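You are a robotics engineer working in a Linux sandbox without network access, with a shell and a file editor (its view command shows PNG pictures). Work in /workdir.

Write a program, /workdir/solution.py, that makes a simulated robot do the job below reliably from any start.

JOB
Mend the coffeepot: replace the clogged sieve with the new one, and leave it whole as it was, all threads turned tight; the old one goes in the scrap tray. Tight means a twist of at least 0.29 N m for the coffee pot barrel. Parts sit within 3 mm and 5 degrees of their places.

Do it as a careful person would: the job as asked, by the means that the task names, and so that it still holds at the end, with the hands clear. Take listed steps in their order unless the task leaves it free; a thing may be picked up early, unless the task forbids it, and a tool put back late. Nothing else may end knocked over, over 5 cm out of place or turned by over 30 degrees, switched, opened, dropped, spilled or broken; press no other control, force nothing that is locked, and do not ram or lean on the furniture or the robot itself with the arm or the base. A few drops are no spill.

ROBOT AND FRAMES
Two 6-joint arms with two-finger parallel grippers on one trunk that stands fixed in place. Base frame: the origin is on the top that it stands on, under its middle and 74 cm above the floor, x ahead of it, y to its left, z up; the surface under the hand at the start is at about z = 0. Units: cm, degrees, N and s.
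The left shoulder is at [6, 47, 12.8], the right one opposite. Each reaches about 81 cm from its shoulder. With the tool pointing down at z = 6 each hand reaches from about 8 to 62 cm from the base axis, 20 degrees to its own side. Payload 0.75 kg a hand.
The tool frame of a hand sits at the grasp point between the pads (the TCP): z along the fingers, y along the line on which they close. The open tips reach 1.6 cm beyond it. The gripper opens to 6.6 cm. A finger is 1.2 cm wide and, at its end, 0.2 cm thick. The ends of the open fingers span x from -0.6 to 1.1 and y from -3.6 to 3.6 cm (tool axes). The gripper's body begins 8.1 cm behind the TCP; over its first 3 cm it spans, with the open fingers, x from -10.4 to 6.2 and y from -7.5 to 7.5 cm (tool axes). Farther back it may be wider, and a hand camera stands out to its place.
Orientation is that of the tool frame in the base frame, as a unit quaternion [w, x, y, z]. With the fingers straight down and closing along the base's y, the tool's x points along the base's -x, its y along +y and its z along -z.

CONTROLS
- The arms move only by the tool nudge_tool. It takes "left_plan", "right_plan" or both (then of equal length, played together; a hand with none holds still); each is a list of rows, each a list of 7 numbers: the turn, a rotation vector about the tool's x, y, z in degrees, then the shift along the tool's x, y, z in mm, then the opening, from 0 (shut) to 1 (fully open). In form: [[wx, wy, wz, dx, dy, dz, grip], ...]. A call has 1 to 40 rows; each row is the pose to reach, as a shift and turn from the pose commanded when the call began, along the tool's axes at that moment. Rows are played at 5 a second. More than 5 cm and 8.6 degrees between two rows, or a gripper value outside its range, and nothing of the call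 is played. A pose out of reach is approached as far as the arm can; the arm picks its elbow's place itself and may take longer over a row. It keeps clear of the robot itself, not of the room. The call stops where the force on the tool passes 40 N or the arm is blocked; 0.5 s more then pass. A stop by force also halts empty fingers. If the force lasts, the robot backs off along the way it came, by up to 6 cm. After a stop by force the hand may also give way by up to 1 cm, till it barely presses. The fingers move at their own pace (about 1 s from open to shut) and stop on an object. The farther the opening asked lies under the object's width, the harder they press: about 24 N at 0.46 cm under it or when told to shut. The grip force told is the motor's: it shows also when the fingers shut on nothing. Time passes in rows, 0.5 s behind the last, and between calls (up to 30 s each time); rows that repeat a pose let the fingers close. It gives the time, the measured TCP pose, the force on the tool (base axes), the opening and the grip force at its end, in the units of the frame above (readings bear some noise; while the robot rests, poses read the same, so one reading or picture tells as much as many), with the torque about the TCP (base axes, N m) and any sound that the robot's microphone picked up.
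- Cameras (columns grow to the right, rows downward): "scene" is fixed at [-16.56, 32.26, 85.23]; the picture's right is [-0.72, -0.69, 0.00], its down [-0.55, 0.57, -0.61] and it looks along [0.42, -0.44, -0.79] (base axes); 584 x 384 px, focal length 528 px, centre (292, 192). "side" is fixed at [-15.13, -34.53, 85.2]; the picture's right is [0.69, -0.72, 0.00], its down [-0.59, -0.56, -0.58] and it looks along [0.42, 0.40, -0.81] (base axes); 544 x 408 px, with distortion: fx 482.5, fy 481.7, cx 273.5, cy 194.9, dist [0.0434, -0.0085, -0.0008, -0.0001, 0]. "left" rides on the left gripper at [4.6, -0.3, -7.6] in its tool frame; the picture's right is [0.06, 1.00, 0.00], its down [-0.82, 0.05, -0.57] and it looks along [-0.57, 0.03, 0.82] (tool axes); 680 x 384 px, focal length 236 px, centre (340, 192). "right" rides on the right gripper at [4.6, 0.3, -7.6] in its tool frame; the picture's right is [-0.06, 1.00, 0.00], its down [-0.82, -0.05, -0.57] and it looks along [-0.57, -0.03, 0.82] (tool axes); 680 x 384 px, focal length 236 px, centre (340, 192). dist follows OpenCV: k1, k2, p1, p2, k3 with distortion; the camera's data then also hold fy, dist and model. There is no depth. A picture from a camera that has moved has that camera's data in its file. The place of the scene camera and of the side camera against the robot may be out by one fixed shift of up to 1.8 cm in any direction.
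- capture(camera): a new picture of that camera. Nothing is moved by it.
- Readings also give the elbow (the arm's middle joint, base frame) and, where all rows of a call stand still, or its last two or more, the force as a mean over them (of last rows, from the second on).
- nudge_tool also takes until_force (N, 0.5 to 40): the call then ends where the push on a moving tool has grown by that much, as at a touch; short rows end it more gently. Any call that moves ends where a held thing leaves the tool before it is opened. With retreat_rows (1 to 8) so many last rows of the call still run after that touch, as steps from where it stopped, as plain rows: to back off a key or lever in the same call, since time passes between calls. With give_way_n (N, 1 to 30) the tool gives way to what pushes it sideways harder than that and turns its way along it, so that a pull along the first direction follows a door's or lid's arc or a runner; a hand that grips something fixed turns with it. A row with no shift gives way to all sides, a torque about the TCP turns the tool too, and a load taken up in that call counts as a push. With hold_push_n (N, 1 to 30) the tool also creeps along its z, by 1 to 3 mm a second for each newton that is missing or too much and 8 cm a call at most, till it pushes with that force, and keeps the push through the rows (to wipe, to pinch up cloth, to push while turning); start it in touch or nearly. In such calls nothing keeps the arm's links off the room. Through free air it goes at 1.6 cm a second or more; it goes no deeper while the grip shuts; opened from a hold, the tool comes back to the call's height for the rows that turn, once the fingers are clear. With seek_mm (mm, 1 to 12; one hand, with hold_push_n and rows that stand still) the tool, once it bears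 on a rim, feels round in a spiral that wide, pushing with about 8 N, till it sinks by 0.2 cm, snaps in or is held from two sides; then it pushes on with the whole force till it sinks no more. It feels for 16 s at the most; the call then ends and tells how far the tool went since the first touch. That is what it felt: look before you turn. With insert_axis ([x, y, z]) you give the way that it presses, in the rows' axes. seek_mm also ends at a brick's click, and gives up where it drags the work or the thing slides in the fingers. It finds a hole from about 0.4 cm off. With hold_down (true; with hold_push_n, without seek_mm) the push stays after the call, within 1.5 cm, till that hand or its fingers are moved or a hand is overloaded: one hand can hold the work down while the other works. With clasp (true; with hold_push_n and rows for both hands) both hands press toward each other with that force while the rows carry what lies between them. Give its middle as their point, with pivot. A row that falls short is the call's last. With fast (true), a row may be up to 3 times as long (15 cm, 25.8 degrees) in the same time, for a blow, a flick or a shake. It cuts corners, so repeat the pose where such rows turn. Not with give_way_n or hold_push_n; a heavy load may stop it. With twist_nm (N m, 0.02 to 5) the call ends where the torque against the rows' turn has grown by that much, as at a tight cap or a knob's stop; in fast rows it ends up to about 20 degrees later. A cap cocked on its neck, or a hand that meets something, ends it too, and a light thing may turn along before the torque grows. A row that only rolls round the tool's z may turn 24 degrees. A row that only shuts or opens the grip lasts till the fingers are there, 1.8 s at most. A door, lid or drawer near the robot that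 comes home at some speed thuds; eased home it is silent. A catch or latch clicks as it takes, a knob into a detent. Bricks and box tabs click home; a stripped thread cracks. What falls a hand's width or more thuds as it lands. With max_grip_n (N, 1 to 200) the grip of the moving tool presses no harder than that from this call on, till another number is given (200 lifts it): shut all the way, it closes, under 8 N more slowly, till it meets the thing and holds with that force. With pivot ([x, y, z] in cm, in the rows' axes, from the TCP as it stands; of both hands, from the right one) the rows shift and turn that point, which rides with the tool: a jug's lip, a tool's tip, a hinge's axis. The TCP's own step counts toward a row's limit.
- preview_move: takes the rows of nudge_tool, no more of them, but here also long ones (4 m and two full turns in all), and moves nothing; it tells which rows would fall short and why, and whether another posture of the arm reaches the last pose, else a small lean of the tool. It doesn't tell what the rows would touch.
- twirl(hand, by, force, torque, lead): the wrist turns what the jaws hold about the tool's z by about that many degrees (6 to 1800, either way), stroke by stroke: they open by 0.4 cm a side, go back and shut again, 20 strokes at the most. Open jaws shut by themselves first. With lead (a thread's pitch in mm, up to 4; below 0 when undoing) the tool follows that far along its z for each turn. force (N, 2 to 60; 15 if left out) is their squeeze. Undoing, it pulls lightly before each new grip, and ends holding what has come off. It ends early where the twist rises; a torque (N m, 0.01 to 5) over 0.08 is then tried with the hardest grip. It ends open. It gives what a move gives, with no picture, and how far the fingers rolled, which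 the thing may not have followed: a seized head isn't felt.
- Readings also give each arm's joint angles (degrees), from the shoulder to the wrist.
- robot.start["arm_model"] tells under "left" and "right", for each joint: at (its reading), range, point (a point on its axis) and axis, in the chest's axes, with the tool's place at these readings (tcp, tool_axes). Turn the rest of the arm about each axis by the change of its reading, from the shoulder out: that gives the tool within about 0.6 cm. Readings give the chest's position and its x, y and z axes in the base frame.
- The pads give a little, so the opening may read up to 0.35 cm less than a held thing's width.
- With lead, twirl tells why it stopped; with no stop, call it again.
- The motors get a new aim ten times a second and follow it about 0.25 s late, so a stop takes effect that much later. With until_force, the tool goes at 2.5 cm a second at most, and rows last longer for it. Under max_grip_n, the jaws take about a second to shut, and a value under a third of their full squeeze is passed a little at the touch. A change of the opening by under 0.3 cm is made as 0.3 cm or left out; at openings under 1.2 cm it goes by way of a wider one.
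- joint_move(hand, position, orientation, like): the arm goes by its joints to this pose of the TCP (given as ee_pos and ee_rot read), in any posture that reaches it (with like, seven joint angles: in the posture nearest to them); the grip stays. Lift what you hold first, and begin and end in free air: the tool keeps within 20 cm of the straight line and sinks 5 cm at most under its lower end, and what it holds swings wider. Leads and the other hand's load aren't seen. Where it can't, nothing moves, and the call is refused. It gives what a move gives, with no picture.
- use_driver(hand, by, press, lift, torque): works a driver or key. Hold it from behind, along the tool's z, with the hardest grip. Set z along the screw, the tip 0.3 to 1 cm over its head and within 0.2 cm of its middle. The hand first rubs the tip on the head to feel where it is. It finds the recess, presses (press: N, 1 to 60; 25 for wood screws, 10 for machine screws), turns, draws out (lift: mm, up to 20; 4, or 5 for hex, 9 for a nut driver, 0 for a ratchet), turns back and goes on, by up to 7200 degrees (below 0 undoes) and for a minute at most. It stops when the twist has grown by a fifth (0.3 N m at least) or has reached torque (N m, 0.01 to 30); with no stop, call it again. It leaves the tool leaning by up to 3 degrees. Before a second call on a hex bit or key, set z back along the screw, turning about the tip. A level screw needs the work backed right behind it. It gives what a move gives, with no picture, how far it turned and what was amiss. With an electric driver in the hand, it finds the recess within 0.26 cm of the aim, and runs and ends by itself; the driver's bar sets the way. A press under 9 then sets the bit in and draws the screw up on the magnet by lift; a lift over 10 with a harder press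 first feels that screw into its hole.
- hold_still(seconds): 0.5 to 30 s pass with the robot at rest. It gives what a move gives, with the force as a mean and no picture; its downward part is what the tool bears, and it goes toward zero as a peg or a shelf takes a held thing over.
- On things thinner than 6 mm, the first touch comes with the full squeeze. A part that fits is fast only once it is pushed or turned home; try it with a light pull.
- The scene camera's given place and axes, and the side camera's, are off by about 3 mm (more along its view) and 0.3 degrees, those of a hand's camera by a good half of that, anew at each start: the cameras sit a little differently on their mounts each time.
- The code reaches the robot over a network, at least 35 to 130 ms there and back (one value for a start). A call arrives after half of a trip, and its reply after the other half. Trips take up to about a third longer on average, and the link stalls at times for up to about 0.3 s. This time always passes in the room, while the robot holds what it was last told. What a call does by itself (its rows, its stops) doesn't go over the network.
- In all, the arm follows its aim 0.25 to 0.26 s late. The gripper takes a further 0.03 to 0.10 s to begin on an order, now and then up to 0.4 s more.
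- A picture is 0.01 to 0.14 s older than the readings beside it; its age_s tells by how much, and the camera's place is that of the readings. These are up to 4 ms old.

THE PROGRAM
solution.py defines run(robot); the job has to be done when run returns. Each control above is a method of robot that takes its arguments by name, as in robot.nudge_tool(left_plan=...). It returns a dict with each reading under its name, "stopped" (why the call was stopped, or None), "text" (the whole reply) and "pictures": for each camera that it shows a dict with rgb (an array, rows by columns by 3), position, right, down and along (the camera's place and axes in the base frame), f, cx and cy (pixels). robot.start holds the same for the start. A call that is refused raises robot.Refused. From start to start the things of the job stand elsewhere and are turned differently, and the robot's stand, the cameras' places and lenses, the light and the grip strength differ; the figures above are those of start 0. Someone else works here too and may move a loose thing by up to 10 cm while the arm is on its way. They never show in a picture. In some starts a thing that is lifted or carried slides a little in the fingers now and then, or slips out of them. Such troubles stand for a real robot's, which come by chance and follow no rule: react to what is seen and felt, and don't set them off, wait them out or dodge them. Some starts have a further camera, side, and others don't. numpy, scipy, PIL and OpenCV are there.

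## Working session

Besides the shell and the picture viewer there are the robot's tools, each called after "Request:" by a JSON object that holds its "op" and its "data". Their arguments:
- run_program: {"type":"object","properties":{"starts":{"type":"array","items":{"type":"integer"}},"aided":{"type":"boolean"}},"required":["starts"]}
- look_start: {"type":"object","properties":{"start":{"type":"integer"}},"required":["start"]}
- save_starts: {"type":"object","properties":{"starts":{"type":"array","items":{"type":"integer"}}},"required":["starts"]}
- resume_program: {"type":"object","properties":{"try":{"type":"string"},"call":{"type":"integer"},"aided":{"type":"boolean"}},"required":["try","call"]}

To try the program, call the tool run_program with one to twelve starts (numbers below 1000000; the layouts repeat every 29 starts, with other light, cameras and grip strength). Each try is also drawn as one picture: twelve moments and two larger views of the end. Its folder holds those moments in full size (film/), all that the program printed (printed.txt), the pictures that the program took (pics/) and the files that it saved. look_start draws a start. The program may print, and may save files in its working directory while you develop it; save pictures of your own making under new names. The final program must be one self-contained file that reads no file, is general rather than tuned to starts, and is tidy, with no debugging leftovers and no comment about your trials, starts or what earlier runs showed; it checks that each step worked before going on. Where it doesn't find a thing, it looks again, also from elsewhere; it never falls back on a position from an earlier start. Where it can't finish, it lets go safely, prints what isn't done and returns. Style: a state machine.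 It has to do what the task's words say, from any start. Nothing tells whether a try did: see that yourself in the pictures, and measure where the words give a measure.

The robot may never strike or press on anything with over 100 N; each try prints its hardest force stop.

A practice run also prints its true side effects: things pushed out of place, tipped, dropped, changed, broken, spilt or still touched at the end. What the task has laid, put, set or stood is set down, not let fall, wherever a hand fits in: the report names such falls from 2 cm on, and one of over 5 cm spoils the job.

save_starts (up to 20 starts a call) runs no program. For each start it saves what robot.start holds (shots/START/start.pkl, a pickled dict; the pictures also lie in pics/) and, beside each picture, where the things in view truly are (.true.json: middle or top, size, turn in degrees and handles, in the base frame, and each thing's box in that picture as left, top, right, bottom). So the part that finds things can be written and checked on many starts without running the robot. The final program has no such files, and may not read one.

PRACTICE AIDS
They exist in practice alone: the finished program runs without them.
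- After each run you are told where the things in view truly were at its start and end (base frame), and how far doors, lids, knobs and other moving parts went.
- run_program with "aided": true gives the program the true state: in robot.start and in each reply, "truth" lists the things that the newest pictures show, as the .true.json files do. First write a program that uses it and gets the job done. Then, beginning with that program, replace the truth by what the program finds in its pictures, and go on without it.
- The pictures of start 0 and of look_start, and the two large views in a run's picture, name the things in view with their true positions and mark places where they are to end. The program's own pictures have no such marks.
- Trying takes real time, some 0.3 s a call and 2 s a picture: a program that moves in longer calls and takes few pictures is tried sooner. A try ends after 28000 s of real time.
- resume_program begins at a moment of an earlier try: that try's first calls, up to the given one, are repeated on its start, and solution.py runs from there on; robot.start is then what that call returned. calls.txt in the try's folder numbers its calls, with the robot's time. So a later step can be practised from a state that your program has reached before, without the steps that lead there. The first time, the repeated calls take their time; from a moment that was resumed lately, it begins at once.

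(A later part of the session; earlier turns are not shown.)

```bash
cd /workdir && cat src/20_vision* src/30_arm*
```

```text
# ---------------------------------------------------------------- vision

class View:
    """A picture with the place of its camera, as brightness and greyness channels."""

    def __init__(self, picture, origin, axes):
        self.rgb = picture["rgb"]
        self.origin, self.axes = origin, axes
        self.f = picture["f"]
        self.centre = np.array([picture["cx"], picture["cy"]]) - 0.5
        log = np.log(cv2.GaussianBlur(self.rgb.astype(np.float32), (0, 0), 0.7) + 15)
        self.log = log
        self.channels = np.dstack([log.mean(2), log @ np.float32([-0.25, -1.5, 1.75])])
        self.free = np.zeros(self.rgb.shape[:2], np.uint8)
        self.free[3:-3, 3:-3] = 1
        self.slopes = {}

    def project(self, points):
        local = (points - self.origin) @ self.axes
        return local[..., :2] / np.maximum(local[..., 2:], 0.5) * self.f + self.centre

    def on_level(self, pixels, z):
        rays = np.c_[(pixels - self.centre) / self.f, np.ones(len(pixels))] @ self.axes.T
        return self.origin + rays * ((z - self.origin[2]) / np.minimum(rays[:, 2:], -1e-3))

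    def hide(self, points, margin=3):
        hull = cv2.convexHull(np.round(self.project(points)).astype(np.int32))
        cv2.fillConvexPoly(self.free, hull, 0)
        cv2.polylines(self.free, [hull], True, 0, 2 * margin)

    def hide_part(self, shape, foot, axis):
        ring = circle(18) @ swing(UP, axis).T
        self.hide(np.vstack([foot + axis * z + ring * r for r, z, _ in shape.rings]), 2)

    def index(self, pixels):
        height, width = self.free.shape
        return (np.clip(pixels[..., 1] + 0.5, 0, height - 1).astype(int) * width
                + np.clip(pixels[..., 0] + 0.5, 0, width - 1).astype(int))

    def is_free(self, pixels):
        return self.free.ravel()[self.index(pixels)] > 0

    def sample(self, image, pixels):
        return cv2.remap(image, pixels.astype(np.float32), None, cv2.INTER_LINEAR,
                         borderMode=cv2.BORDER_REPLICATE)

    def is_grey(self, points):
        """Whether most of the points show greyer than the table and the board."""
        greyness = self.sample(self.channels, self.project(points[None]))[..., 1]
        return np.median(greyness) > np.median(self.channels[self.free > 0, 1]) + 0.08

    def slope(self, blur):
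        """Per pixel: both channels' steps along the columns, then along the rows."""
        if blur not in self.slopes:
            smooth = cv2.GaussianBlur(self.channels, (0, 0), blur)
            rows, columns = np.gradient(smooth, axis=(0, 1))
            self.slopes[blur] = (np.dstack([columns, rows]) * (1 + 1.5 * blur)).reshape(-1, 4)
        return self.slopes[blur]


def response(steps, kinds):
    """How well outward steps of brightness and greyness suit each kind of edge."""
    bright, grey = steps[..., 0], steps[..., 1]
    return (kinds[..., 0] * bright + kinds[..., 1] * grey
            + kinds[..., 2] * np.abs(bright) + kinds[..., 3] * np.abs(grey))


def rate(view, shape, feet, axis, blur, count=24):
    """Scores many places for a shape at once; they lie within a few cm of each other."""
    middle = feet.mean(0)
    outline = shape.outline(middle, axis, view.origin, count)
    if len(outline.points) < 6:
        return np.zeros(len(feet))
    normals = outline.normals(view, middle)[1].astype(np.float32)
    index = view.index(view.project((feet[:, None] + outline.points).astype(np.float32)))
    slopes = view.slope(blur)[index]
    across = slopes[..., :2] * normals[:, :1] + slopes[..., 2:] * normals[:, 1:]
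    along = slopes[..., :2] * normals[:, 1:] - slopes[..., 2:] * normals[:, :1]
    value = response(across, outline.kinds) - 0.7 * response(np.abs(along), np.abs(outline.kinds))
    free = view.free.ravel()[index]
    return (np.tanh(value / 0.15) * free).sum(1) / (0.7 * free.sum(1) + 0.3 * len(normals))


def grid(middle, reach, step):
    axes = [np.arange(-np.round(r / s), np.round(r / s) + 1) * s for r, s in zip(reach, step)]
    return middle + np.stack(np.meshgrid(*axes), -1).reshape(-1, 3)


class Sighting:
    """Where a shape's foot is, where its axis points and how well its edges were met."""

    def __init__(self, foot, axis, score=0.0, certainty=None):
        self.foot, self.axis, self.score, self.certainty = foot, axis, score, certainty

    def at(self, height):
        return self.foot + self.axis * height

    def leaning(self, by, height, shift=0.0):
        """Turned by a rotation vector about a point on its axis, and shifted."""
        axis = turn(by) @ self.axis
        return Sighting(self.at(height) - axis * height + shift, axis)


def match_edges(view, outline, foot, width):
    """For each outline point: the offset of the best edge along its normal, and its weight."""
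    pixels, normals = outline.normals(view, foot)
    offsets = np.arange(-width - 1.5, width + 1.6, 0.5)
    profile = view.sample(view.channels, pixels[:, None] + normals[:, None] * offsets[:, None])
    value = response(profile[:, 4:] - profile[:, :-4], outline.kinds[:, None])
    offsets = offsets[2:-2]
    best = (value * np.exp(-0.5 * (offsets / width) ** 2))[:, 1:-1].argmax(1) + 1
    before, peak, after = (value[np.arange(len(best)), best + k] for k in (-1, 0, 1))
    shift = np.clip(0.5 * (before - after) / np.minimum(before - 2 * peak + after, -1e-4), -1, 1)
    free = view.is_free(pixels)
    weight = np.clip((peak - 0.03) / 0.12, 0, 1) * free
    return pixels, normals, offsets[best] + 0.5 * shift, weight, free


def refine(view, shape, foot, axis, sigma_z, sigma_tilt, widths=(3, 2, 1.5, 1.5, 1.5)):
    """Fits a shape to the edges near it; height and tilt are held by the given spreads."""
    prior = 1 / np.array([3.0, 3.0, sigma_z, *[np.radians(sigma_tilt)] * 2]) ** 2
    state = np.zeros(5)
    pivot, first_axis, hinges = foot + axis * shape.pivot, axis, swing(UP, axis).T[:2]
    for width in widths:
        outline = shape.outline(foot, axis, view.origin, 96)
        if len(outline.points) < 10:
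            return Sighting(foot, axis)
        pixels, normals, offset, weight, free = match_edges(view, outline, foot, width)
        arms = outline.points - axis * shape.pivot
        motions = [*np.eye(3), *(np.cross(hinge, arms) for hinge in hinges)]
        slope = np.stack([((view.project(foot + outline.points + 1e-3 * m) - pixels) * normals).sum(1)
                          for m in motions], 1) * 1e3
        step = np.zeros(5)
        for _ in range(4):
            close = 1 / (1 + ((offset - slope @ step) / (0.4 * width)) ** 2)
            certainty = slope.T @ (slope * (weight * close)[:, None])
            step = np.linalg.solve(certainty + np.diag(prior),
                                   slope.T @ (weight * close * offset) - prior * state)
        state += step
        axis = turn(np.degrees(state[3:]) @ hinges) @ first_axis
        foot = pivot + state[:3] - axis * shape.pivot
    score = (weight * close).sum() / (0.7 * free.sum() + 0.3 * len(free))
    return Sighting(foot, axis, score, certainty)


def locate(view, shape, foot, axis=UP, reach=1.5, sigma_z=0.3, sigma_tilt=1.0):
    """Finds a shape within `reach` of where it is thought to be, or gives None."""
    distance = np.linalg.norm(foot + axis * shape.pivot - view.origin)
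    pixel = distance / view.f
    tiles = grid(foot, [reach - 2 if reach > 3 else 0] * 2 + [0], [4, 4, 1])
    span = 2.0 if reach > 3 else reach
    found = []
    for tile in tiles:
        feet = grid(tile, [span, span, 1.5 * sigma_z], [2.5 * pixel, 2.5 * pixel, 10 * pixel])
        scores = rate(view, shape, feet, axis, 1.3)
        for _ in range(2):
            best = scores.argmax()
            found.append((scores[best], feet[best]))
            scores[np.linalg.norm((feet - feet[best])[:, :2], axis=1) < 0.5] = -1
    found.sort(key=lambda item: -item[0])
    sightings = []
    for _, place in found[:4]:
        feet = grid(place, [4 * pixel, 4 * pixel, 8 * pixel], [pixel, pixel, 4 * pixel])
        place = feet[rate(view, shape, feet, axis, 0.6).argmax()]
        place = place + (view.origin - place) * (foot[2] - place[2]) / (view.origin[2] - place[2]) * (sigma_z < 0.1)
        sightings.append(refine(view, shape, place, axis, sigma_z, sigma_tilt))
    best = max(sightings, key=lambda s: s.score)
    return best if best.score > 0.2 + 0.03 * min(reach, 3.5) else None


def locate_among(view, shape, guesses, **options):
    """Locates a shape from several guesses, of which the first is the likeliest."""
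    found = [(seen.score - 0.04 * (guess is not guesses[0]), seen) for guess in guesses
             if (seen := locate(view, shape, guess.foot, guess.axis, **options))]
    return max(found, key=lambda item: item[0])[1] if found else None


def locate_fallen(view, shape, spot, reach):
    """Locates a part that lies on the table near a spot, whichever way it points."""
    axes = [turn([0, 0, yaw]) @ turn([0, shape.tilt, 0]) @ UP for yaw in range(0, 360, 12)]
    guesses = [Sighting(flat(spot) + UP * (shape.level + 0.3) - axis * shape.pivot, axis) for axis in axes]
    found = [seen for guess in guesses if (seen := locate(view, shape, guess.foot, guess.axis, reach, 0.4, 6))
             and view.is_grey(seen.at(np.linspace(0.5, 2 * shape.pivot - 0.5, 9)[:, None]))]
    return max(found, key=lambda seen: seen.score, default=None)


HANDLE_YAWS = np.arange(-180.0, 180.0, 2.0)


def handle_scores(view, foot):
    """How well the handle shows for each way that it might point."""
    return np.array([rate(view, Handle(yaw), foot[None], UP, 1.3)[0] for yaw in HANDLE_YAWS])


class Ground:
    """The table seen from above, in cells that are wood, the green board, the red tray or else."""

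    CELL = 0.4

    def __init__(self, view, middle, z):
        ticks = np.arange(-65, 66) * self.CELL
        self.cells = np.stack(np.meshgrid(middle[0] + ticks, middle[1] + ticks, [z], indexing="ij"), -1)[:, :, 0]
        pixels = view.project(self.cells)
        colour = view.sample(view.log, pixels)
        self.known = view.is_free(pixels) & ((self.cells - view.origin) @ view.axes[:, 2] > 5)
        red, blue = colour[..., 0] - colour[..., 1], colour[..., 2] - colour[..., 1]
        woody = self.known & (red > 0.08) & (red < 0.5) & (blue < -0.12)
        if woody.any():
            red, blue = red - np.median(red[woody]), blue - np.median(blue[woody])
        self.wood = self.known & (np.abs(red) < 0.17) & (np.abs(blue) < 0.2)
        self.green = self.known & (red < -0.25) & (blue < 0.25)
        self.red = self.known & (red > 0.2)

    def share(self, mask, kernel):
        return cv2.filter2D(mask.astype(np.float32), -1, kernel / kernel.sum(), borderType=cv2.BORDER_CONSTANT)

    def patch(self, half, yaw=None):
        """A disc, or a square turned by `yaw`, as a kernel."""
        ticks = np.arange(-22, 23) * self.CELL
        points = np.stack(np.meshgrid(ticks, ticks, indexing="ij"), -1)
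        if yaw is None:
            return np.float32(np.linalg.norm(points, axis=-1) <= half)
        return np.float32(np.abs(points @ turn([0, 0, yaw])[:2, :2]).max(-1) <= half)

    def tray(self):
        """The middle of the red tray, or None."""
        votes = self.red * 1.0 - 0.6 * (self.known & ~self.red)
        fits = np.max([self.share(votes, self.patch(6.0, yaw)) for yaw in range(0, 90, 10)], axis=0)
        return flat(self.cells[fits >= fits.max() - 0.005].mean(0)) if fits.max() > 0.45 else None

    def is_in_tray(self, spot):
        near = self.known & (np.linalg.norm((self.cells - spot)[..., :2], axis=-1) < 5)
        return near.sum() > 40 and self.red[near].mean() > 0.7

    def level_spots(self):
        """Places where a part can stand wholly on the board or wholly on the bare table."""
        disc = self.patch(4.0)
        on_board, on_table = self.share(self.green, disc) > 0.985, self.share(self.wood, disc) > 0.985
        return np.r_[self.cells[on_board] * [1, 1, 0] + UP * BOARD_TOP, self.cells[on_table] * [1, 1, 0]]


# ---------------------------------------------------------------- the arms

JOINTS = [0, 1, 3, 4, 5, 6]
# Friction lets each joint trail its aim by this much either way; the shoulder also sags (degrees).
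BAND = np.array([0.15, 1.1, 0.5, 0.12, 0.22, 0.2])
SAG = np.array([0, -0.45, 0, 0, 0, 0])
OPEN = 6.6
TOUCH = 11.0
FINGER = np.array([[0.9, 0, 1.6], [-0.15, 0, 1.6], [-1.2, 0, -4.5], [2.0, 0, -4.5], [2.0, 3.2, -4.5], [-1.2, 7, -4.5]])


class Trouble(Exception):
    """A step did not work out."""


class Chain:
    """The kinematics of one arm."""

    def __init__(self, model, chest):
        self.rest = np.array(model["at"])[JOINTS]
        self.limits = np.array(model["range"])[JOINTS]
        self.points = np.array(model["point"])[JOINTS] + chest
        self.axes = unit(np.array(model["axis"])[JOINTS])
        self.tcp = np.array(model["tcp"]) + chest
        self.tool = Rotation.from_matrix(np.array(model["tool_axes"]).T).as_matrix()
        self.shoulder = self.points[1]

    def pose(self, q):
        """The TCP, the tool's axes, and how both change with each joint."""
        rotation, shift, axes, points = np.eye(3), np.zeros(3), [], []
        for joint, axis, point in zip(turn(self.axes * (q - self.rest)[:, None]), self.axes, self.points):
            axes.append(rotation @ axis)
            points.append(rotation @ point + shift)
            shift = shift + rotation @ (point - joint @ point)
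            rotation = rotation @ joint
        p = rotation @ self.tcp + shift
        axes = np.array(axes)
        return p, rotation @ self.tool, np.r_[np.radians(np.cross(axes, p - np.array(points)).T), axes.T]

    def solve(self, p, R, q):
        """The joint angles near q for a pose, or for the nearest that the arm reaches."""
        for _ in range(40):
            here, axes, slope = self.pose(q)
            miss = np.r_[p - here, rotvec(R @ axes.T)]
            if np.abs(miss).max() < 1e-3:
                break
            step = np.linalg.solve(slope.T @ slope + 1e-4 * np.eye(6), slope.T @ miss)
            q = np.clip(q + step / max(1, np.abs(step).max() / 15), *self.limits.T)
        return q


class Arm:
    """One arm with its camera. p and R are the tool's pose, with the known errors taken out."""

    def __init__(self, robot, side):
        self.robot, self.side = robot, side
        self.chain = Chain(robot.start["arm_model"][side], np.array(robot.start["chest position"]))
        self.arms = [self]
        self.offsets, self.hints = np.zeros(6), []
        self.mount = None
        self.read(robot.start)
        self.aim, self.stuck = self.q + SAG, np.zeros(6)
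        self.opening = self.width

    def read(self, reply):
        self.reply = reply
        q = np.array(reply[self.side + "_joint angles"])[JOINTS]
        p, R, slope = self.chain.pose(q)
        miss = np.r_[reply[self.side + "_ee_pos"] - p, rotvec(from_quat(reply[self.side + "_ee_rot"]) @ R.T)]
        weights = 0.035 / np.array([0.01, 0.01, 0.01, 0.04, 0.04, 0.04])
        slope = slope * weights[:, None]
        self.q = q + np.linalg.solve(slope.T @ slope + np.eye(6), slope.T @ (miss * weights))
        self.p, self.R, _ = self.chain.pose(self.q + self.offsets)
        self.width = reply[self.side + "_width"]
        self.force = np.array(reply[self.side + "_ft_force"])
        self.twist = reply[self.side + "_wrist_torque"][2]

    def call(self, control, **arguments):
        reply = getattr(self.robot, control)(**arguments)
        for arm in self.arms:
            arm.read(reply)
        return reply

    def nudge(self, rows, **options):
        """Plays rows. A stop that no option asked for is trouble."""
        plan = [[*map(float, row), min(1.0, self.opening / OPEN)] for row in rows]
        stopped = self.call("nudge_tool", **{self.side + "_plan": plan}, **options)["stopped"]
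        if stopped:
            self.aim, self.stuck = self.q + SAG, np.zeros(6)
            if not options:
                raise Trouble(f"the {self.side} arm was stopped: {stopped}")
        return stopped

    def steer(self, aims, **options):
        """Commands a row for each set of joint angles. Tells of a stop."""
        for start in range(0, len(aims), 40):
            origin, axes, _ = self.chain.pose(self.aim)
            poses = [self.chain.pose(aim) for aim in aims[start:start + 40]]
            self.aim = aims[start:start + 40][-1]
            stopped = self.nudge([[*rotvec(axes.T @ R), *(10 * (p - origin) @ axes)] for p, R, _ in poses], **options)
            if stopped:
                return stopped
        return None

    def play(self, path, step, pace=5.0, **options):
        """Leads the joints along a path, aiming ahead of each by its friction, in rows of at
        most `step` cm and `pace` degrees. Tells of a stop."""
        first, lag = self.q, self.aim - SAG - self.q
        way, mark, aims = np.zeros(6), first.copy(), [self.aim]
        for q in path:
            moving = np.abs(q - mark) > 0.01
            way[moving], mark[moving] = np.sign(q - mark)[moving], q[moving]
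            lag = np.where((way != 0) & (way * lag < 0.85 * BAND), 0.85 * way * BAND, lag)
            aims.append(q + SAG + lag + 0.05 * way * (self.stuck * way > 0))
        motions = np.array([self.chain.pose(a)[2] @ (b - a) for a, b in zip(aims, aims[1:])])
        lengths = np.maximum(np.linalg.norm(motions[:, :3], axis=1) / step,
                             np.linalg.norm(motions[:, 3:], axis=1) / pace)
        marks = np.r_[0, np.cumsum(lengths + 1e-6)]
        shares = np.linspace(0, marks[-1], int(np.ceil(marks[-1])) + 1)[1:]
        stopped = self.steer(np.stack([np.interp(shares, marks, joint) for joint in np.array(aims).T], 1), **options)
        if not stopped:
            moved = (self.q - first) * way > np.clip(0.4 * np.abs(path[-1] - first), 0.08, 0.4)
            self.stuck = np.where(moved, 0, way)
            self.aim = np.where(moved, self.q + SAG + way * BAND, self.aim)
        return stopped

    def ease(self):
        """Takes the pressure off whatever the tool bears on."""
        self.stuck = np.zeros(6)
        self.steer([self.q + SAG + np.clip(self.aim - SAG - self.q, -0.5 * BAND, 0.5 * BAND)])

    def route(self, p, R):
        change = rotvec(R @ self.R.T)
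        count = int(np.ceil(max(1, np.linalg.norm(p - self.p) / 1.5, np.linalg.norm(change) / 5)))
        path = [self.q + self.offsets]
        for share in np.arange(1, count + 1) / count:
            path.append(self.chain.solve(self.p + (p - self.p) * share, turn(change * share) @ self.R, path[-1]))
        return np.array(path[1:]) - self.offsets

    def go(self, p, R=None, step=2.0, **options):
        """Moves the tool along a straight line. Tells of a stop."""
        return self.play(self.route(p, self.R if R is None else R), step, **options)

    def sweep(self, p, R):
        """Moves joint by joint to the posture with the least forearm roll, as is needed
        where the wrist has to bend from one way to the other."""
        postures = [self.chain.solve(p, R, np.r_[self.q[:3], 0, bend, 0]) for bend in (60, -60)]
        goal = min(postures, key=lambda q: abs(q[3])) - self.offsets
        self.play(np.linspace(self.q, goal, 21)[1:], 2.0)

    def correction(self, p, R, slack_z):
        """The joint steps toward a pose; a joint is reversed only where that is worth its backlash."""
        slope = self.chain.pose(self.q + self.offsets)[2]
        weights = 1 / np.array([0.03, 0.03, slack_z, 0.5, 0.5, 1.5])
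        slope, miss = slope * weights[:, None], weights * np.r_[p - self.p, rotvec(R @ self.R.T)]
        lag = self.aim - SAG - self.q
        least, best = miss @ miss, None
        for choice in range(1, 64):
            used = (choice >> np.arange(6)) & 1 > 0
            steps = np.zeros(6)
            steps[used] = np.linalg.lstsq(slope[:, used], miss, rcond=None)[0]
            backlash = np.maximum(BAND - np.sign(steps) * lag, 0)[used]
            cost = ((slope @ steps - miss) ** 2).sum() + ((backlash / 0.7) ** 2).sum() + 0.1 * used.sum()
            if cost < least:
                least, best = cost, steps
        return best

    def trim(self, p, R, slack_z=0.15):
        steps = self.correction(p, R, slack_z)
        if steps is not None:
            self.play([self.q + 0.1 * steps, self.q + steps], 0.5)
        return steps is not None

    def settle(self, p, R, within=0.08, slack_z=0.2):
        """Brings the tool to a pose as exactly as the joints allow."""
        if np.linalg.norm(p - self.p) > 1.5 or np.linalg.norm(rotvec(R @ self.R.T)) > 3:
            self.go(p, R, 1.0)
        for _ in range(6):
            near = gap(p, self.p) < within and abs(p[2] - self.p[2]) < slack_z + 0.05
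            if near and np.linalg.norm(rotvec(R @ self.R.T)[:2]) < 1.2 or not self.trim(p, R, slack_z):
                break
        if gap(p, self.p) > 0.8:
            raise Trouble(f"the {self.side} hand does not get to where it should")

    def descend(self, p, R, stride=0.35, axis=UP):
        """Comes down an axis to p in short steps, and ends at a touch. Tells how far it stayed above p."""
        for _ in range(int((self.p - p) @ axis / stride) + 6):
            left = (self.p - p) @ axis
            if left < 0.12 or self.force[2] > TOUCH:
                break
            self.trim(p + axis * max(left - stride, -0.05), R, 0.1)
        return (self.p - p) @ axis

    def roll(self, angle, rise=0.0, pace=15.0, **options):
        """Turns the last joint to `angle` while the tool rises along its own axis."""
        goal = self.chain.solve(self.p - self.R[:, 2] * rise, self.R, self.q + self.offsets) - self.offsets
        goal = np.r_[goal[:5] if rise else self.q[:5], angle]
        return self.play([self.q + (goal - self.q) * share for share in (0.1, 1)], 2.0, pace, **options)

    def reaches(self, p, R):
        q = self.chain.solve(p, R, self.q + self.offsets)
        here, axes, _ = self.chain.pose(q)
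        return np.linalg.norm(here - p) < 0.1 and np.linalg.norm(rotvec(R @ axes.T)) < 0.5 and q[2] > 14

    def outward(self, point):
        """The yaw in which the hand faces away from its shoulder."""
        return bearing(point - self.chain.shoulder)

    def grip(self, opening, **options):
        self.opening = opening
        self.nudge(np.zeros((2, 6)), **options)

    def calibrate_camera(self):
        """Finds how the camera sits on the hand from where it sees the fingertips."""
        self.call("hold_still", seconds=0.5)
        picture = self.robot.capture(camera=self.side)["pictures"][self.side]
        p, R, _ = self.chain.pose(self.q)
        axes = Rotation.from_matrix(np.stack([picture[k] for k in ("right", "down", "along")], 1)).as_matrix()
        view, tips = View(picture, (picture["position"] - p) @ R, R.T @ axes), Fingertips(self.width)
        shifts = grid(np.zeros(3), [0.6, 0.6, 0.6], [0.06, 0.06, 0.15])
        fit = refine(view, tips, shifts[rate(view, tips, shifts, UP, 1.0).argmax()], UP, 1.0, 0.01)
        self.mount = (view.origin - fit.foot * (fit.score > 0.45), view.axes)
        return fit.score > 0.45

    def look(self):
        self.call("hold_still", seconds=0.5)
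        picture = self.robot.capture(camera=self.side)["pictures"][self.side]
        view = View(picture, self.p + self.R @ self.mount[0], self.R @ self.mount[1])
        for side in (-1, 1):
            view.hide(self.p + ((FINGER + [0, self.width / 2, 0]) * [1, side, 1]) @ self.R.T)
        return view

    def learn(self, sighting, shape, landmark):
        """Takes a sighting of a thing that stands upright on the table as a hint of the joints'
        offsets, and returns it as it is with them. Sightings of one landmark share its place."""
        spread = np.linalg.inv(sighting.certainty / 4 + 0.1 * np.eye(5))
        spread += np.diag([0.12, 0.12, 0.15, 0.008, 0.008]) ** 2
        foot, axis = (sighting.foot - self.p) @ self.R, sighting.axis @ self.R
        self.hints.append((self.q, foot + axis * shape.pivot, axis, shape.pivot, np.linalg.inv(spread), landmark))
        landmarks = list(dict.fromkeys(hint[-1] for hint in self.hints))
        state = np.r_[self.offsets, np.zeros(2 * len(landmarks))]
        for attempt in range(4):
            prior = np.r_[np.full(6, 1 / 2.5 ** 2), np.zeros(2 * len(landmarks))]
            normal, pull = np.diag(prior), -prior * state
            for q, point, direction, height, certainty, name in self.hints:
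                p, R, slope = self.chain.pose(q + state[:6])
                arm, up, slot = R @ point, R @ direction, 6 + 2 * landmarks.index(name)
                miss = np.r_[p + arm - [*state[slot:slot + 2], height], -up[1], up[0]]
                rows, spin = np.zeros((5, len(state))), np.radians(slope[3:])
                rows[:, :6] = np.r_[slope[:3] + np.cross(spin.T, arm).T, spin[:2]]
                rows[:2, slot:slot + 2] = -np.eye(2)
                weight = certainty / (1 + (attempt > 0) * (miss @ certainty @ miss) / 10)
                normal, pull = normal + rows.T @ weight @ rows, pull - rows.T @ weight @ miss
            state += np.linalg.solve(normal, pull)
        self.offsets = state[:6]
        self.read(self.reply)
        return Sighting(self.p + self.R @ foot, self.R @ axis, sighting.score, sighting.certainty)
```

```bash
cd /workdir && sed -n 1,420p src/40_job*
```

```text
# ---------------------------------------------------------------- the job

# Both hands reach the pot from above at this spot, and the right one its handle.
WORK_SPOT = np.array([22.5, 2.0, 0.0])
WORK_HANDLE = -108.0
WORK_DEPTH = 39.0
CRUISE = 23.0
CLEARANCE = 3.5
PAD = 0.35
THREAD = 720.0
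PITCH = 0.3
STROKE = 160.0
BINDING = 0.3
TIGHT = 0.5
SIDEWAYS = 70.0
TRIES = 6
HAND = np.array([[x, y, -8.1] for x in np.linspace(-10.4, 6.2, 7) for y in np.linspace(-7.5, 7.5, 7)]
                + [[x, side * y, z] for side in (-1, 1) for x, y, z in ((0, 3.6, 1.6), (0, 5, -1.5), (0, 7, -4.5))]
                + [[6, 0, -6.5]] + [point * 5 - UP * back for point in circle(8) for back in (14, 20)])


class State(Enum):
    SURVEY = "find the pot and the scrap tray"
    FETCH_POT = "bring the pot within reach of both hands"
    FIND_SIEVE = "find the new sieve"
    LID_OFF = "take the lid off"
    TAMPER_OUT = "take the tamper out"
    BARREL_OFF = "unscrew the barrel"
    SCRAP_SIEVE = "put the clogged sieve in the scrap tray"
    SIEVE_IN = "put the new sieve in"
    BARREL_ON = "set the barrel on"
    TIGHTEN = "turn the barrel tight"
    TAMPER_IN = "put the tamper in"
    LID_ON = "put the lid on"
    RETURN_POT = "stand the pot back in its place"
    DONE = "done"


ORDER = list(State)


class Place(Enum):
    POT = auto()
    HAND = auto()
    LOOSE = auto()
    FALLEN = auto()
    ACROSS = auto()
    LOST = auto()


class Part:
    """A part that is handled. Its height and grip count from its foot. In the pot, the foot rests at
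    `seat`, enters its bore at `rim`, and is above all that lies under it at `clear`."""

    def __init__(self, name, shape, arm, height, grip, width, opening, seat, rim, clear, fallen=None):
        self.name, self.shape, self.fallen, self.arm = name, shape, fallen, arm
        self.height, self.grip, self.width, self.opening = height, grip, width, opening
        self.seat, self.rim, self.clear = seat, rim, clear
        self.place = Place.POT
        self.last_seen = self.in_hand = self.spot = self.perch = None

    def held(self):
        return Sighting(self.arm.p + self.arm.R @ self.in_hand.foot, self.arm.R @ self.in_hand.axis)

    def is_held(self):
        return self.place in (Place.HAND, Place.ACROSS)

    def upright_at(self, foot, swerve=0.0):
        """The tool's pose that holds the part upright with its foot at a place."""
        R = tool_axes(self.arm.outward(foot) + swerve)
        R = swing(R @ self.in_hand.axis, UP) @ R
        return foot - R @ self.in_hand.foot, R

    def has_slipped_out(self):
        if self.is_held() and self.arm.width < self.width - 0.5:
            self.place, self.last_seen = Place.LOST, self.held()
        return self.place is Place.LOST

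    def check_held(self):
        if self.has_slipped_out():
            raise Trouble(f"the {self.name} slipped out of the fingers")


class Job:
    def __init__(self, robot):
        left, right = self.left, self.right = Arm(robot, "left"), Arm(robot, "right")
        left.arms = right.arms = [left, right]
        self.lid = Part("lid", LID, left, 4.6, 4.75, 1.9, 4.4, 14.2, 14.8, 16.5)
        self.tamper = Part("tamper", TAMPER, left, 7.9, 7.0, 1.9, 3.3, 8.6, 14.8, 14.8, FALLEN_TAMPER)
        self.barrel = Part("barrel", LONE_BARREL, left, 6.2, 5.1, 5.9, OPEN, 9.2, 9.5, 11.4, FALLEN_BARREL)
        self.old = Part("clogged sieve", CLOGGED_SIEVE, right, 3.1, 2.5, 1.0, 3.0, 8.3, 9.5, 9.5)
        self.new = Part("new sieve", SIEVE, left, 3.1, 2.5, 1.0, 3.0, 8.3, 9.5, 9.5)
        self.new.place = Place.LOST
        self.parts = [self.lid, self.tamper, self.barrel, self.old, self.new]
        self.pot = self.handle = self.home = self.tray = None
        self.engaged = THREAD
        self.at_handle = False
        self.landmark = 0

    # -------- moving about

    def travel(self, arm, p, R, height=CRUISE):
        """Up, over and down, once the other hand is out of the way."""
        other = self.right if arm is self.left else self.left
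        if other is self.left or not self.at_handle:
            self.rest(other)
        self.pass_over(arm, p, R, height)

    def pass_over(self, arm, p, R, height):
        if arm is self.right and self.at_handle:
            self.release_handle()
        if abs(arm.q[5]) > 100:
            arm.go(flat(arm.p) + UP * max(arm.p[2], min(height, arm.p[2] + 5)))
            arm.roll(0.0)
        if gap(p, arm.p) > 3:
            if arm.p[2] < height - 1:
                arm.go(flat(arm.p) + UP * height)
            if p[2] < height - 1:
                arm.go(flat(p) + UP * height, R)
        arm.go(p, R)

    def straighten(self, arm, spot):
        """Lifts a leaning hand, and points it straight down over a spot."""
        arm.go(flat(arm.p) + UP * CRUISE)
        arm.sweep(flat(spot) + UP * CRUISE, tool_axes(arm.outward(spot)))

    def resting_pose(self, arm):
        spot = np.array([20.0, 27.0 if arm is self.left else -27.0, 26.0])
        return spot, tool_axes(arm.outward(spot))

    def rest(self, arm):
        p, R = self.resting_pose(arm)
        if np.linalg.norm(arm.p - p) > 3:
            self.pass_over(arm, p, R, CRUISE)

    def regard(self, arm, point, distance, swerve=0.0, pitch=0.0):
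        """Looks at a point from `distance` before the fingers, leaning the hand as reach demands."""
        if arm is self.right and self.at_handle:
            self.release_handle()
        for lift in range(int(pitch), 65, 5):
            R = tool_axes(arm.outward(point) + swerve, lift)
            if arm.reaches(point - R[:, 2] * distance, R):
                break
        p = point - R[:, 2] * distance
        self.travel(arm, p, R, max(p[2], CRUISE) if gap(p, arm.p) > 12 or arm.p[2] < 20 else p[2])
        return arm.look()

    def obstacles(self, but=None):
        """Upright cylinders that the hands keep clear of (middle, radius, top): the robot's
        stand, the pot with spout and handle, and the loose parts."""
        found = [(np.zeros(3), 6.0, 5.0), (np.zeros(3), 3.0, 99.0),
                 (self.pot, 8.7, 10.0), (self.pot, 3.3, 18.8 if self.barrel.place is Place.POT else 11.5)]
        return found + [(part.last_seen.foot, 3.1, part.last_seen.foot[2] + part.height)
                        for part in self.parts if part.place is Place.LOOSE and part is not but]

    def clearance(self, p, R, but=None):
        """The room between a hand and the obstacles or the sloping leaflet behind the work."""
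        points = p + HAND @ R.T
        return min(WORK_DEPTH - (points[:, 0] - 0.6 * points[:, 2]).max(), *(
            np.maximum(np.linalg.norm((points - middle)[:, :2], axis=1) - radius, points[:, 2] - top).min()
            for middle, radius, top in self.obstacles(but)))

    def is_workable(self, arm, point):
        return point[0] < WORK_DEPTH + 2 and gap(point, (0, 0)) > 11 and 16 < gap(point, arm.chain.shoulder) < 62

    # -------- finding the pot

    def seat_of(self, part):
        return part.seat - (PITCH * np.clip(self.engaged, 0, THREAD) / 360 if part is self.barrel else 0)

    def pot_shape(self):
        if self.barrel.place is not Place.POT:
            return JUG
        shape = JUG.topped(BARREL, self.seat_of(self.barrel))
        return shape.topped(LID, self.lid.seat) if self.lid.place is Place.POT else shape

    def search_pot(self, arm):
        shape = self.pot_shape()
        spots = [np.array([x, y, 0.0]) for y in (1, -7, 9) for x in (25, 17, 34)]
        for spot in spots if self.pot is None else [self.pot] + spots:
            view = self.regard(arm, spot + UP * 12, 19, pitch=15)
            seen = locate(view, shape, spot, reach=14, sigma_z=1.0, sigma_tilt=4)
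            if seen:
                top = flat(seen.at(shape.pivot)) + UP * shape.pivot
                view = self.regard(arm, flat(top) + UP * 16, 9, pitch=15)
                seen = locate(view, shape, top - seen.axis * shape.pivot, seen.axis, 2.5, sigma_z=1.0, sigma_tilt=4)
            if seen:
                self.landmark += 1
                return self.learn_from_pot(arm, seen), view
        raise Trouble("the pot is not to be seen")

    def learn_from_pot(self, arm, seen):
        seen = arm.learn(seen, self.pot_shape(), self.landmark)
        self.pot = flat(seen.at(self.pot_shape().pivot))
        return seen

    def sight_pot(self, view, reach):
        """The pot in a picture from nearby, or None if it is not where it was."""
        seen = locate(view, self.pot_shape(), self.pot, reach=reach, sigma_z=0.4, sigma_tilt=2.5)
        if seen:
            self.pot = flat(seen.at(self.pot_shape().pivot))
        return seen

    def approach_pot(self, arm, height, distance, swerve=0.0, pitch=0.0, aside=0.0):
        """Brings the hand's camera before the pot and sights it, searching if it has been moved."""
        for _ in range(2):
            view = self.regard(arm, self.pot + UP * height + aside, distance, swerve, pitch)
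            seen = self.sight_pot(view, 3.0)
            if seen:
                return seen, view
            self.search_pot(arm)
        raise Trouble("the pot does not show from nearby")

    def get_bearings(self, arm):
        """Views the pot from several sides to learn the arm's errors; returns the handle's scores."""
        for _ in range(3):
            if arm.calibrate_camera():
                break
            arm.go(arm.p + [-4, 0, 0])
        seen, view = self.search_pot(arm)
        scores = handle_scores(view, seen.foot)
        for swerve, pitch, distance in ((40, 10, 9), (0, 40, 10), (-35, 10, 9), (0, 0, 6.5)):
            seen, view = self.approach_pot(arm, 16, distance, swerve, pitch)
            scores += handle_scores(view, seen.foot)
            self.learn_from_pot(arm, seen)
        return scores

    def find_handle(self, scores=0.0):
        """Adds views with the whole pot in them till one way of the handle stands out."""
        for arm, swerve in ((self.left, 0), (self.right, 0), (self.right, 40), (self.left, -40)):
            aside = heading(arm.outward(self.pot) + swerve) * -6
            seen, view = self.approach_pot(arm, 6, 21, swerve, 15, aside)
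            scores = scores + handle_scores(view, seen.foot)
            best = HANDLE_YAWS[scores.argmax()]
            if scores.max() > max(0.6, 2 * scores[np.abs(wrap(HANDLE_YAWS - best)) > 20].max()):
                self.handle = best
                return
        raise Trouble("the pot's handle is not to be seen")

    # -------- finding the other things

    def scan(self, part, spot):
        """What looks like a part, standing or fallen, in a wide view of a spot and again from nearby."""
        view = self.regard(part.arm, spot, CRUISE + 1)
        for middle, radius, top in self.obstacles(part)[3:]:
            view.hide_part(Turned([(radius, z, ANY_EDGE) for z in (0, top)]), flat(middle), UP)
        for shape in filter(None, (part.shape, part.fallen)):
            if shape is part.fallen:
                seen = locate_fallen(view, shape, spot, 14)
            else:
                seen = locate(view, shape, spot + UP * 0.5, reach=14, sigma_z=0.6, sigma_tilt=8)
            if seen and self.is_workable(part.arm, seen.at(part.grip)):
                close = self.regard(part.arm, seen.at(part.grip), 11)
                if seen := locate(close, shape, seen.foot, seen.axis, reach=2, sigma_z=0.6, sigma_tilt=8):
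                    yield seen

    def search_table(self, part, near):
        """Looks over the table, nearest places first, till a part shows clearly; else takes its best likeness."""
        side, found = 1 if part.arm is self.left else -1, []
        spots = [np.array([x, side * y, 0.0]) for x in (16, 25, 34) for y in (-3, 6, 15, 24, 33)]
        for seen in (seen for spot in [flat(near)] + sorted(spots, key=lambda spot: gap(spot, near))
                     for seen in self.scan(part, spot)):
            found.append(seen)
            if seen.score > 0.38:
                break
        if not found:
            raise Trouble(f"the {part.name} is not to be seen")
        part.last_seen = max(found, key=lambda seen: seen.score)
        part.place = Place.FALLEN if lean(part.last_seen.axis) > 60 else Place.LOOSE

    def is_seated(self, part):
        """Looks whether a part sits straight in the pot, and notes it as lost if not."""
        seat, part.place = self.seat_of(part), Place.POT
        view = self.regard(part.arm, self.pot + UP * (seat + part.grip), 6.5)
        pot = self.sight_pot(view, 2.0)
        shape = BARREL if part is self.barrel else part.shape.within(self.pot_shape(), seat)
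        seen = pot and locate(view, part.shape if part is self.lid else shape, pot.at(seat), UP, 0.7, 0.4, 6)
        if seen and gap(seen.at(part.grip), pot.at(seat + part.grip)) < 0.6:
            if lean(seen.axis) < (4.5 if part in (self.lid, self.barrel) else 7.5):
                return True
        part.place, part.last_seen = Place.LOST, Sighting(self.pot + UP * seat, UP)
        return False

    def find(self, part):
        """Looks for a lost part: in the pot, askew on it, then on the table."""
        near = part.last_seen.foot
        if gap(near, self.pot) < 7:
            if self.is_seated(part):
                return
            view = self.regard(part.arm, self.pot + UP * (part.rim + part.grip), 9)
            level = Sighting(self.pot + UP * part.rim, UP)
            guesses = [level] + [level.leaning(heading(way) * 18, 0) for way in range(0, 360, 60)]
            seen = locate_among(view, part.shape, guesses, reach=2.0, sigma_z=0.6, sigma_tilt=10)
            if seen:
                part.place, part.last_seen = Place.LOOSE, seen
                return
        self.search_table(part, near)

    def find_tray(self):
        spots = [np.array([x, y, 0.0]) for y in (-21, -13, -30) for x in (24, 15, 33)]
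        for spot in spots if self.tray is None else [self.tray] + spots:
            for _ in range(3):
                view = self.regard(self.right, spot + heading(self.right.outward(spot)) * 3, CRUISE + 1)
                if self.old.place is Place.HAND:
                    view.hide_part(self.old.shape, self.old.held().foot, self.old.held().axis)
                middle = Ground(view, spot, 1.2).tray()
                if middle is None:
                    break
                if gap(middle, spot) < 3:
                    self.tray = middle
                    return self.tray + UP * TRAY_FLOOR
                spot = middle
        raise Trouble("the scrap tray is not to be seen")

    def free_spots(self, part, room=6.3):
        """Level, empty places for a part, with room for the hand above them."""
        arm = self.left
        for middle in ([24, 27, 0], [15, 22, 0], [32, 24, 0], [24, 35, 0]):
            middle = np.array(middle, float)
            view = self.regard(arm, middle + heading(arm.outward(middle)) * 3, 30)
            spots = Ground(view, middle, 0.4).level_spots()
            costs = [gap(spot, self.pot) - 8 * spot[2] for spot in spots]
            for spot in spots[np.argsort(costs)]:
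                if (24 < gap(spot, arm.chain.shoulder) < 46 and 12 < spot[0] < 35 and gap(spot, self.pot) > 10.7 + room
                        and all(gap(spot, at) > radius + room for at, radius, _ in self.obstacles(part))):
                    yield spot
        raise Trouble(f"there is no room to put the {part.name} down")

    def find_perch(self, part):
        """A free place for a part, and the swerve with which the hand gets to it from the side."""
        for spot in self.free_spots(part, 4.0):
            for swerve in (90, -90, 70, -70, 110, -110):
                R = tool_axes(part.arm.outward(spot) + swerve, SIDEWAYS)
                if all(self.clearance(spot + UP * part.grip - R[:, 2] * back, R, part) > 1.5 for back in (0, 5)):
                    return spot, swerve

    # -------- handling parts

    def close_on(self, part, seen, R, refresh):
        """Comes down round a part, looking once more just above it, and shuts the fingers."""
        arm, back = part.arm, -R[:, 2]
        aside = R[:, 0] * (0.0 if part is self.barrel else PAD)
        above = 2.3 + part.height - part.grip
        if part.place is Place.FALLEN:
            aside, above = aside - back * max(0.0, 1.85 - part.width / 2), 2.3 + 0.4 * part.width
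        if abs(arm.opening - part.opening) > 0.3:
            arm.grip(part.opening)
        arm.settle(seen.at(part.grip) - aside + back * (above + 0.7), R, 0.25, 0.4)
        seen = refresh(arm.look(), seen)
        if seen is None:
            raise Trouble(f"the {part.name} is no longer where it was")
        p = seen.at(part.grip) - aside
        if part is self.barrel:
            arm.settle(p + back * above, R, 0.1)
        if arm.descend(p + back * 0.2, R, 0.6 if part is self.barrel else 1.0, back) > 0.6:
            raise Trouble(f"the fingers do not pass the {part.name}")
        arm.settle(p if arm.force[2] < TOUCH else arm.p + back * 0.2, R, 0.12)
        arm.ease()
        arm.grip(0.0)
        if abs(arm.width - part.width) > 0.45:
            raise Trouble(f"the fingers did not get the {part.name}")
        part.in_hand = Sighting((seen.foot - arm.p) @ arm.R * [1, 0, 1], seen.axis @ arm.R)

    def grasp_in_pot(self, part):
        def refresh(view, _):
            seen = self.sight_pot(view, 1.0)
            return seen and Sighting(seen.at(seat), UP)

        seat = self.seat_of(part)
        seen, _ = self.approach_pot(part.arm, seat + part.grip, 7.5)
        self.landmark += 1
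        seen = self.learn_from_pot(part.arm, seen)
        self.close_on(part, Sighting(seen.at(seat), UP), tool_axes(part.arm.outward(self.pot)), refresh)

    def pick_up(self, part):
        """Takes a loose part from above, from the side with the most room."""
        def refresh(view, before, reach=1.0):
            return locate(view, part.shape, before.foot, before.axis, reach, 0.4, 8 if part.height < 4 else 2)

        arm = part.arm
        seen = refresh(self.regard(arm, part.last_seen.at(part.grip), 10.5), part.last_seen, 3.0)
        if seen is None:
            part.place = Place.LOST
            raise Trouble(f"the {part.name} is no longer where it was")
        axis = seen.axis if lean(seen.axis) > 5 else UP
        choices = [swing(UP, axis) @ tool_axes(arm.outward(seen.foot) + swerve)
                   for swerve in (0, 30, -30, 60, -60, 90, -90)]
        R = max(choices, key=lambda R: min(2.0, self.clearance(seen.at(part.grip), R, part)))
        arm.go(seen.at(part.grip) + axis * 9.5, R)
        self.close_on(part, seen, R, refresh)
        part.place = Place.HAND
        arm.go(arm.p + UP * 2, step=0.6)
        if gap(seen.foot, self.pot) < 7:
            self.lift_out(part)

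    def lift_fallen(self, part, ends):
        """Takes a part that lies on its side across the fingers, the hand leaning from its top end.
        `ends` are the ways round that it may be taken."""
        def refresh(view, before, reach=1.0):
            return locate(view, part.fallen, before.foot, before.axis, reach, 0.3, 6)

        def grasp(end):
            return end.at(part.grip), tool_axes(bearing(end.axis), SIDEWAYS - part.fallen.tilt)

        arm = part.arm
        seen = max(ends, key=lambda end: min(2.0, self.clearance(*grasp(end), part))
                   + 0.5 * end.axis @ heading(arm.outward(end.foot)))
        p, R = grasp(seen)
        self.travel(arm, flat(p) + UP * CRUISE, tool_axes(bearing(seen.axis)))
        arm.go(p - R[:, 2] * 10, R)
        seen = refresh(arm.look(), seen, 3.0)
        if seen is None:
            raise Trouble(f"the {part.name} has rolled away")
        self.close_on(part, seen, grasp(seen)[1], refresh)
        part.place = Place.ACROSS
        arm.go(arm.p + UP * 4, step=0.6)

    def lower_sideways(self, part, p, R):
```

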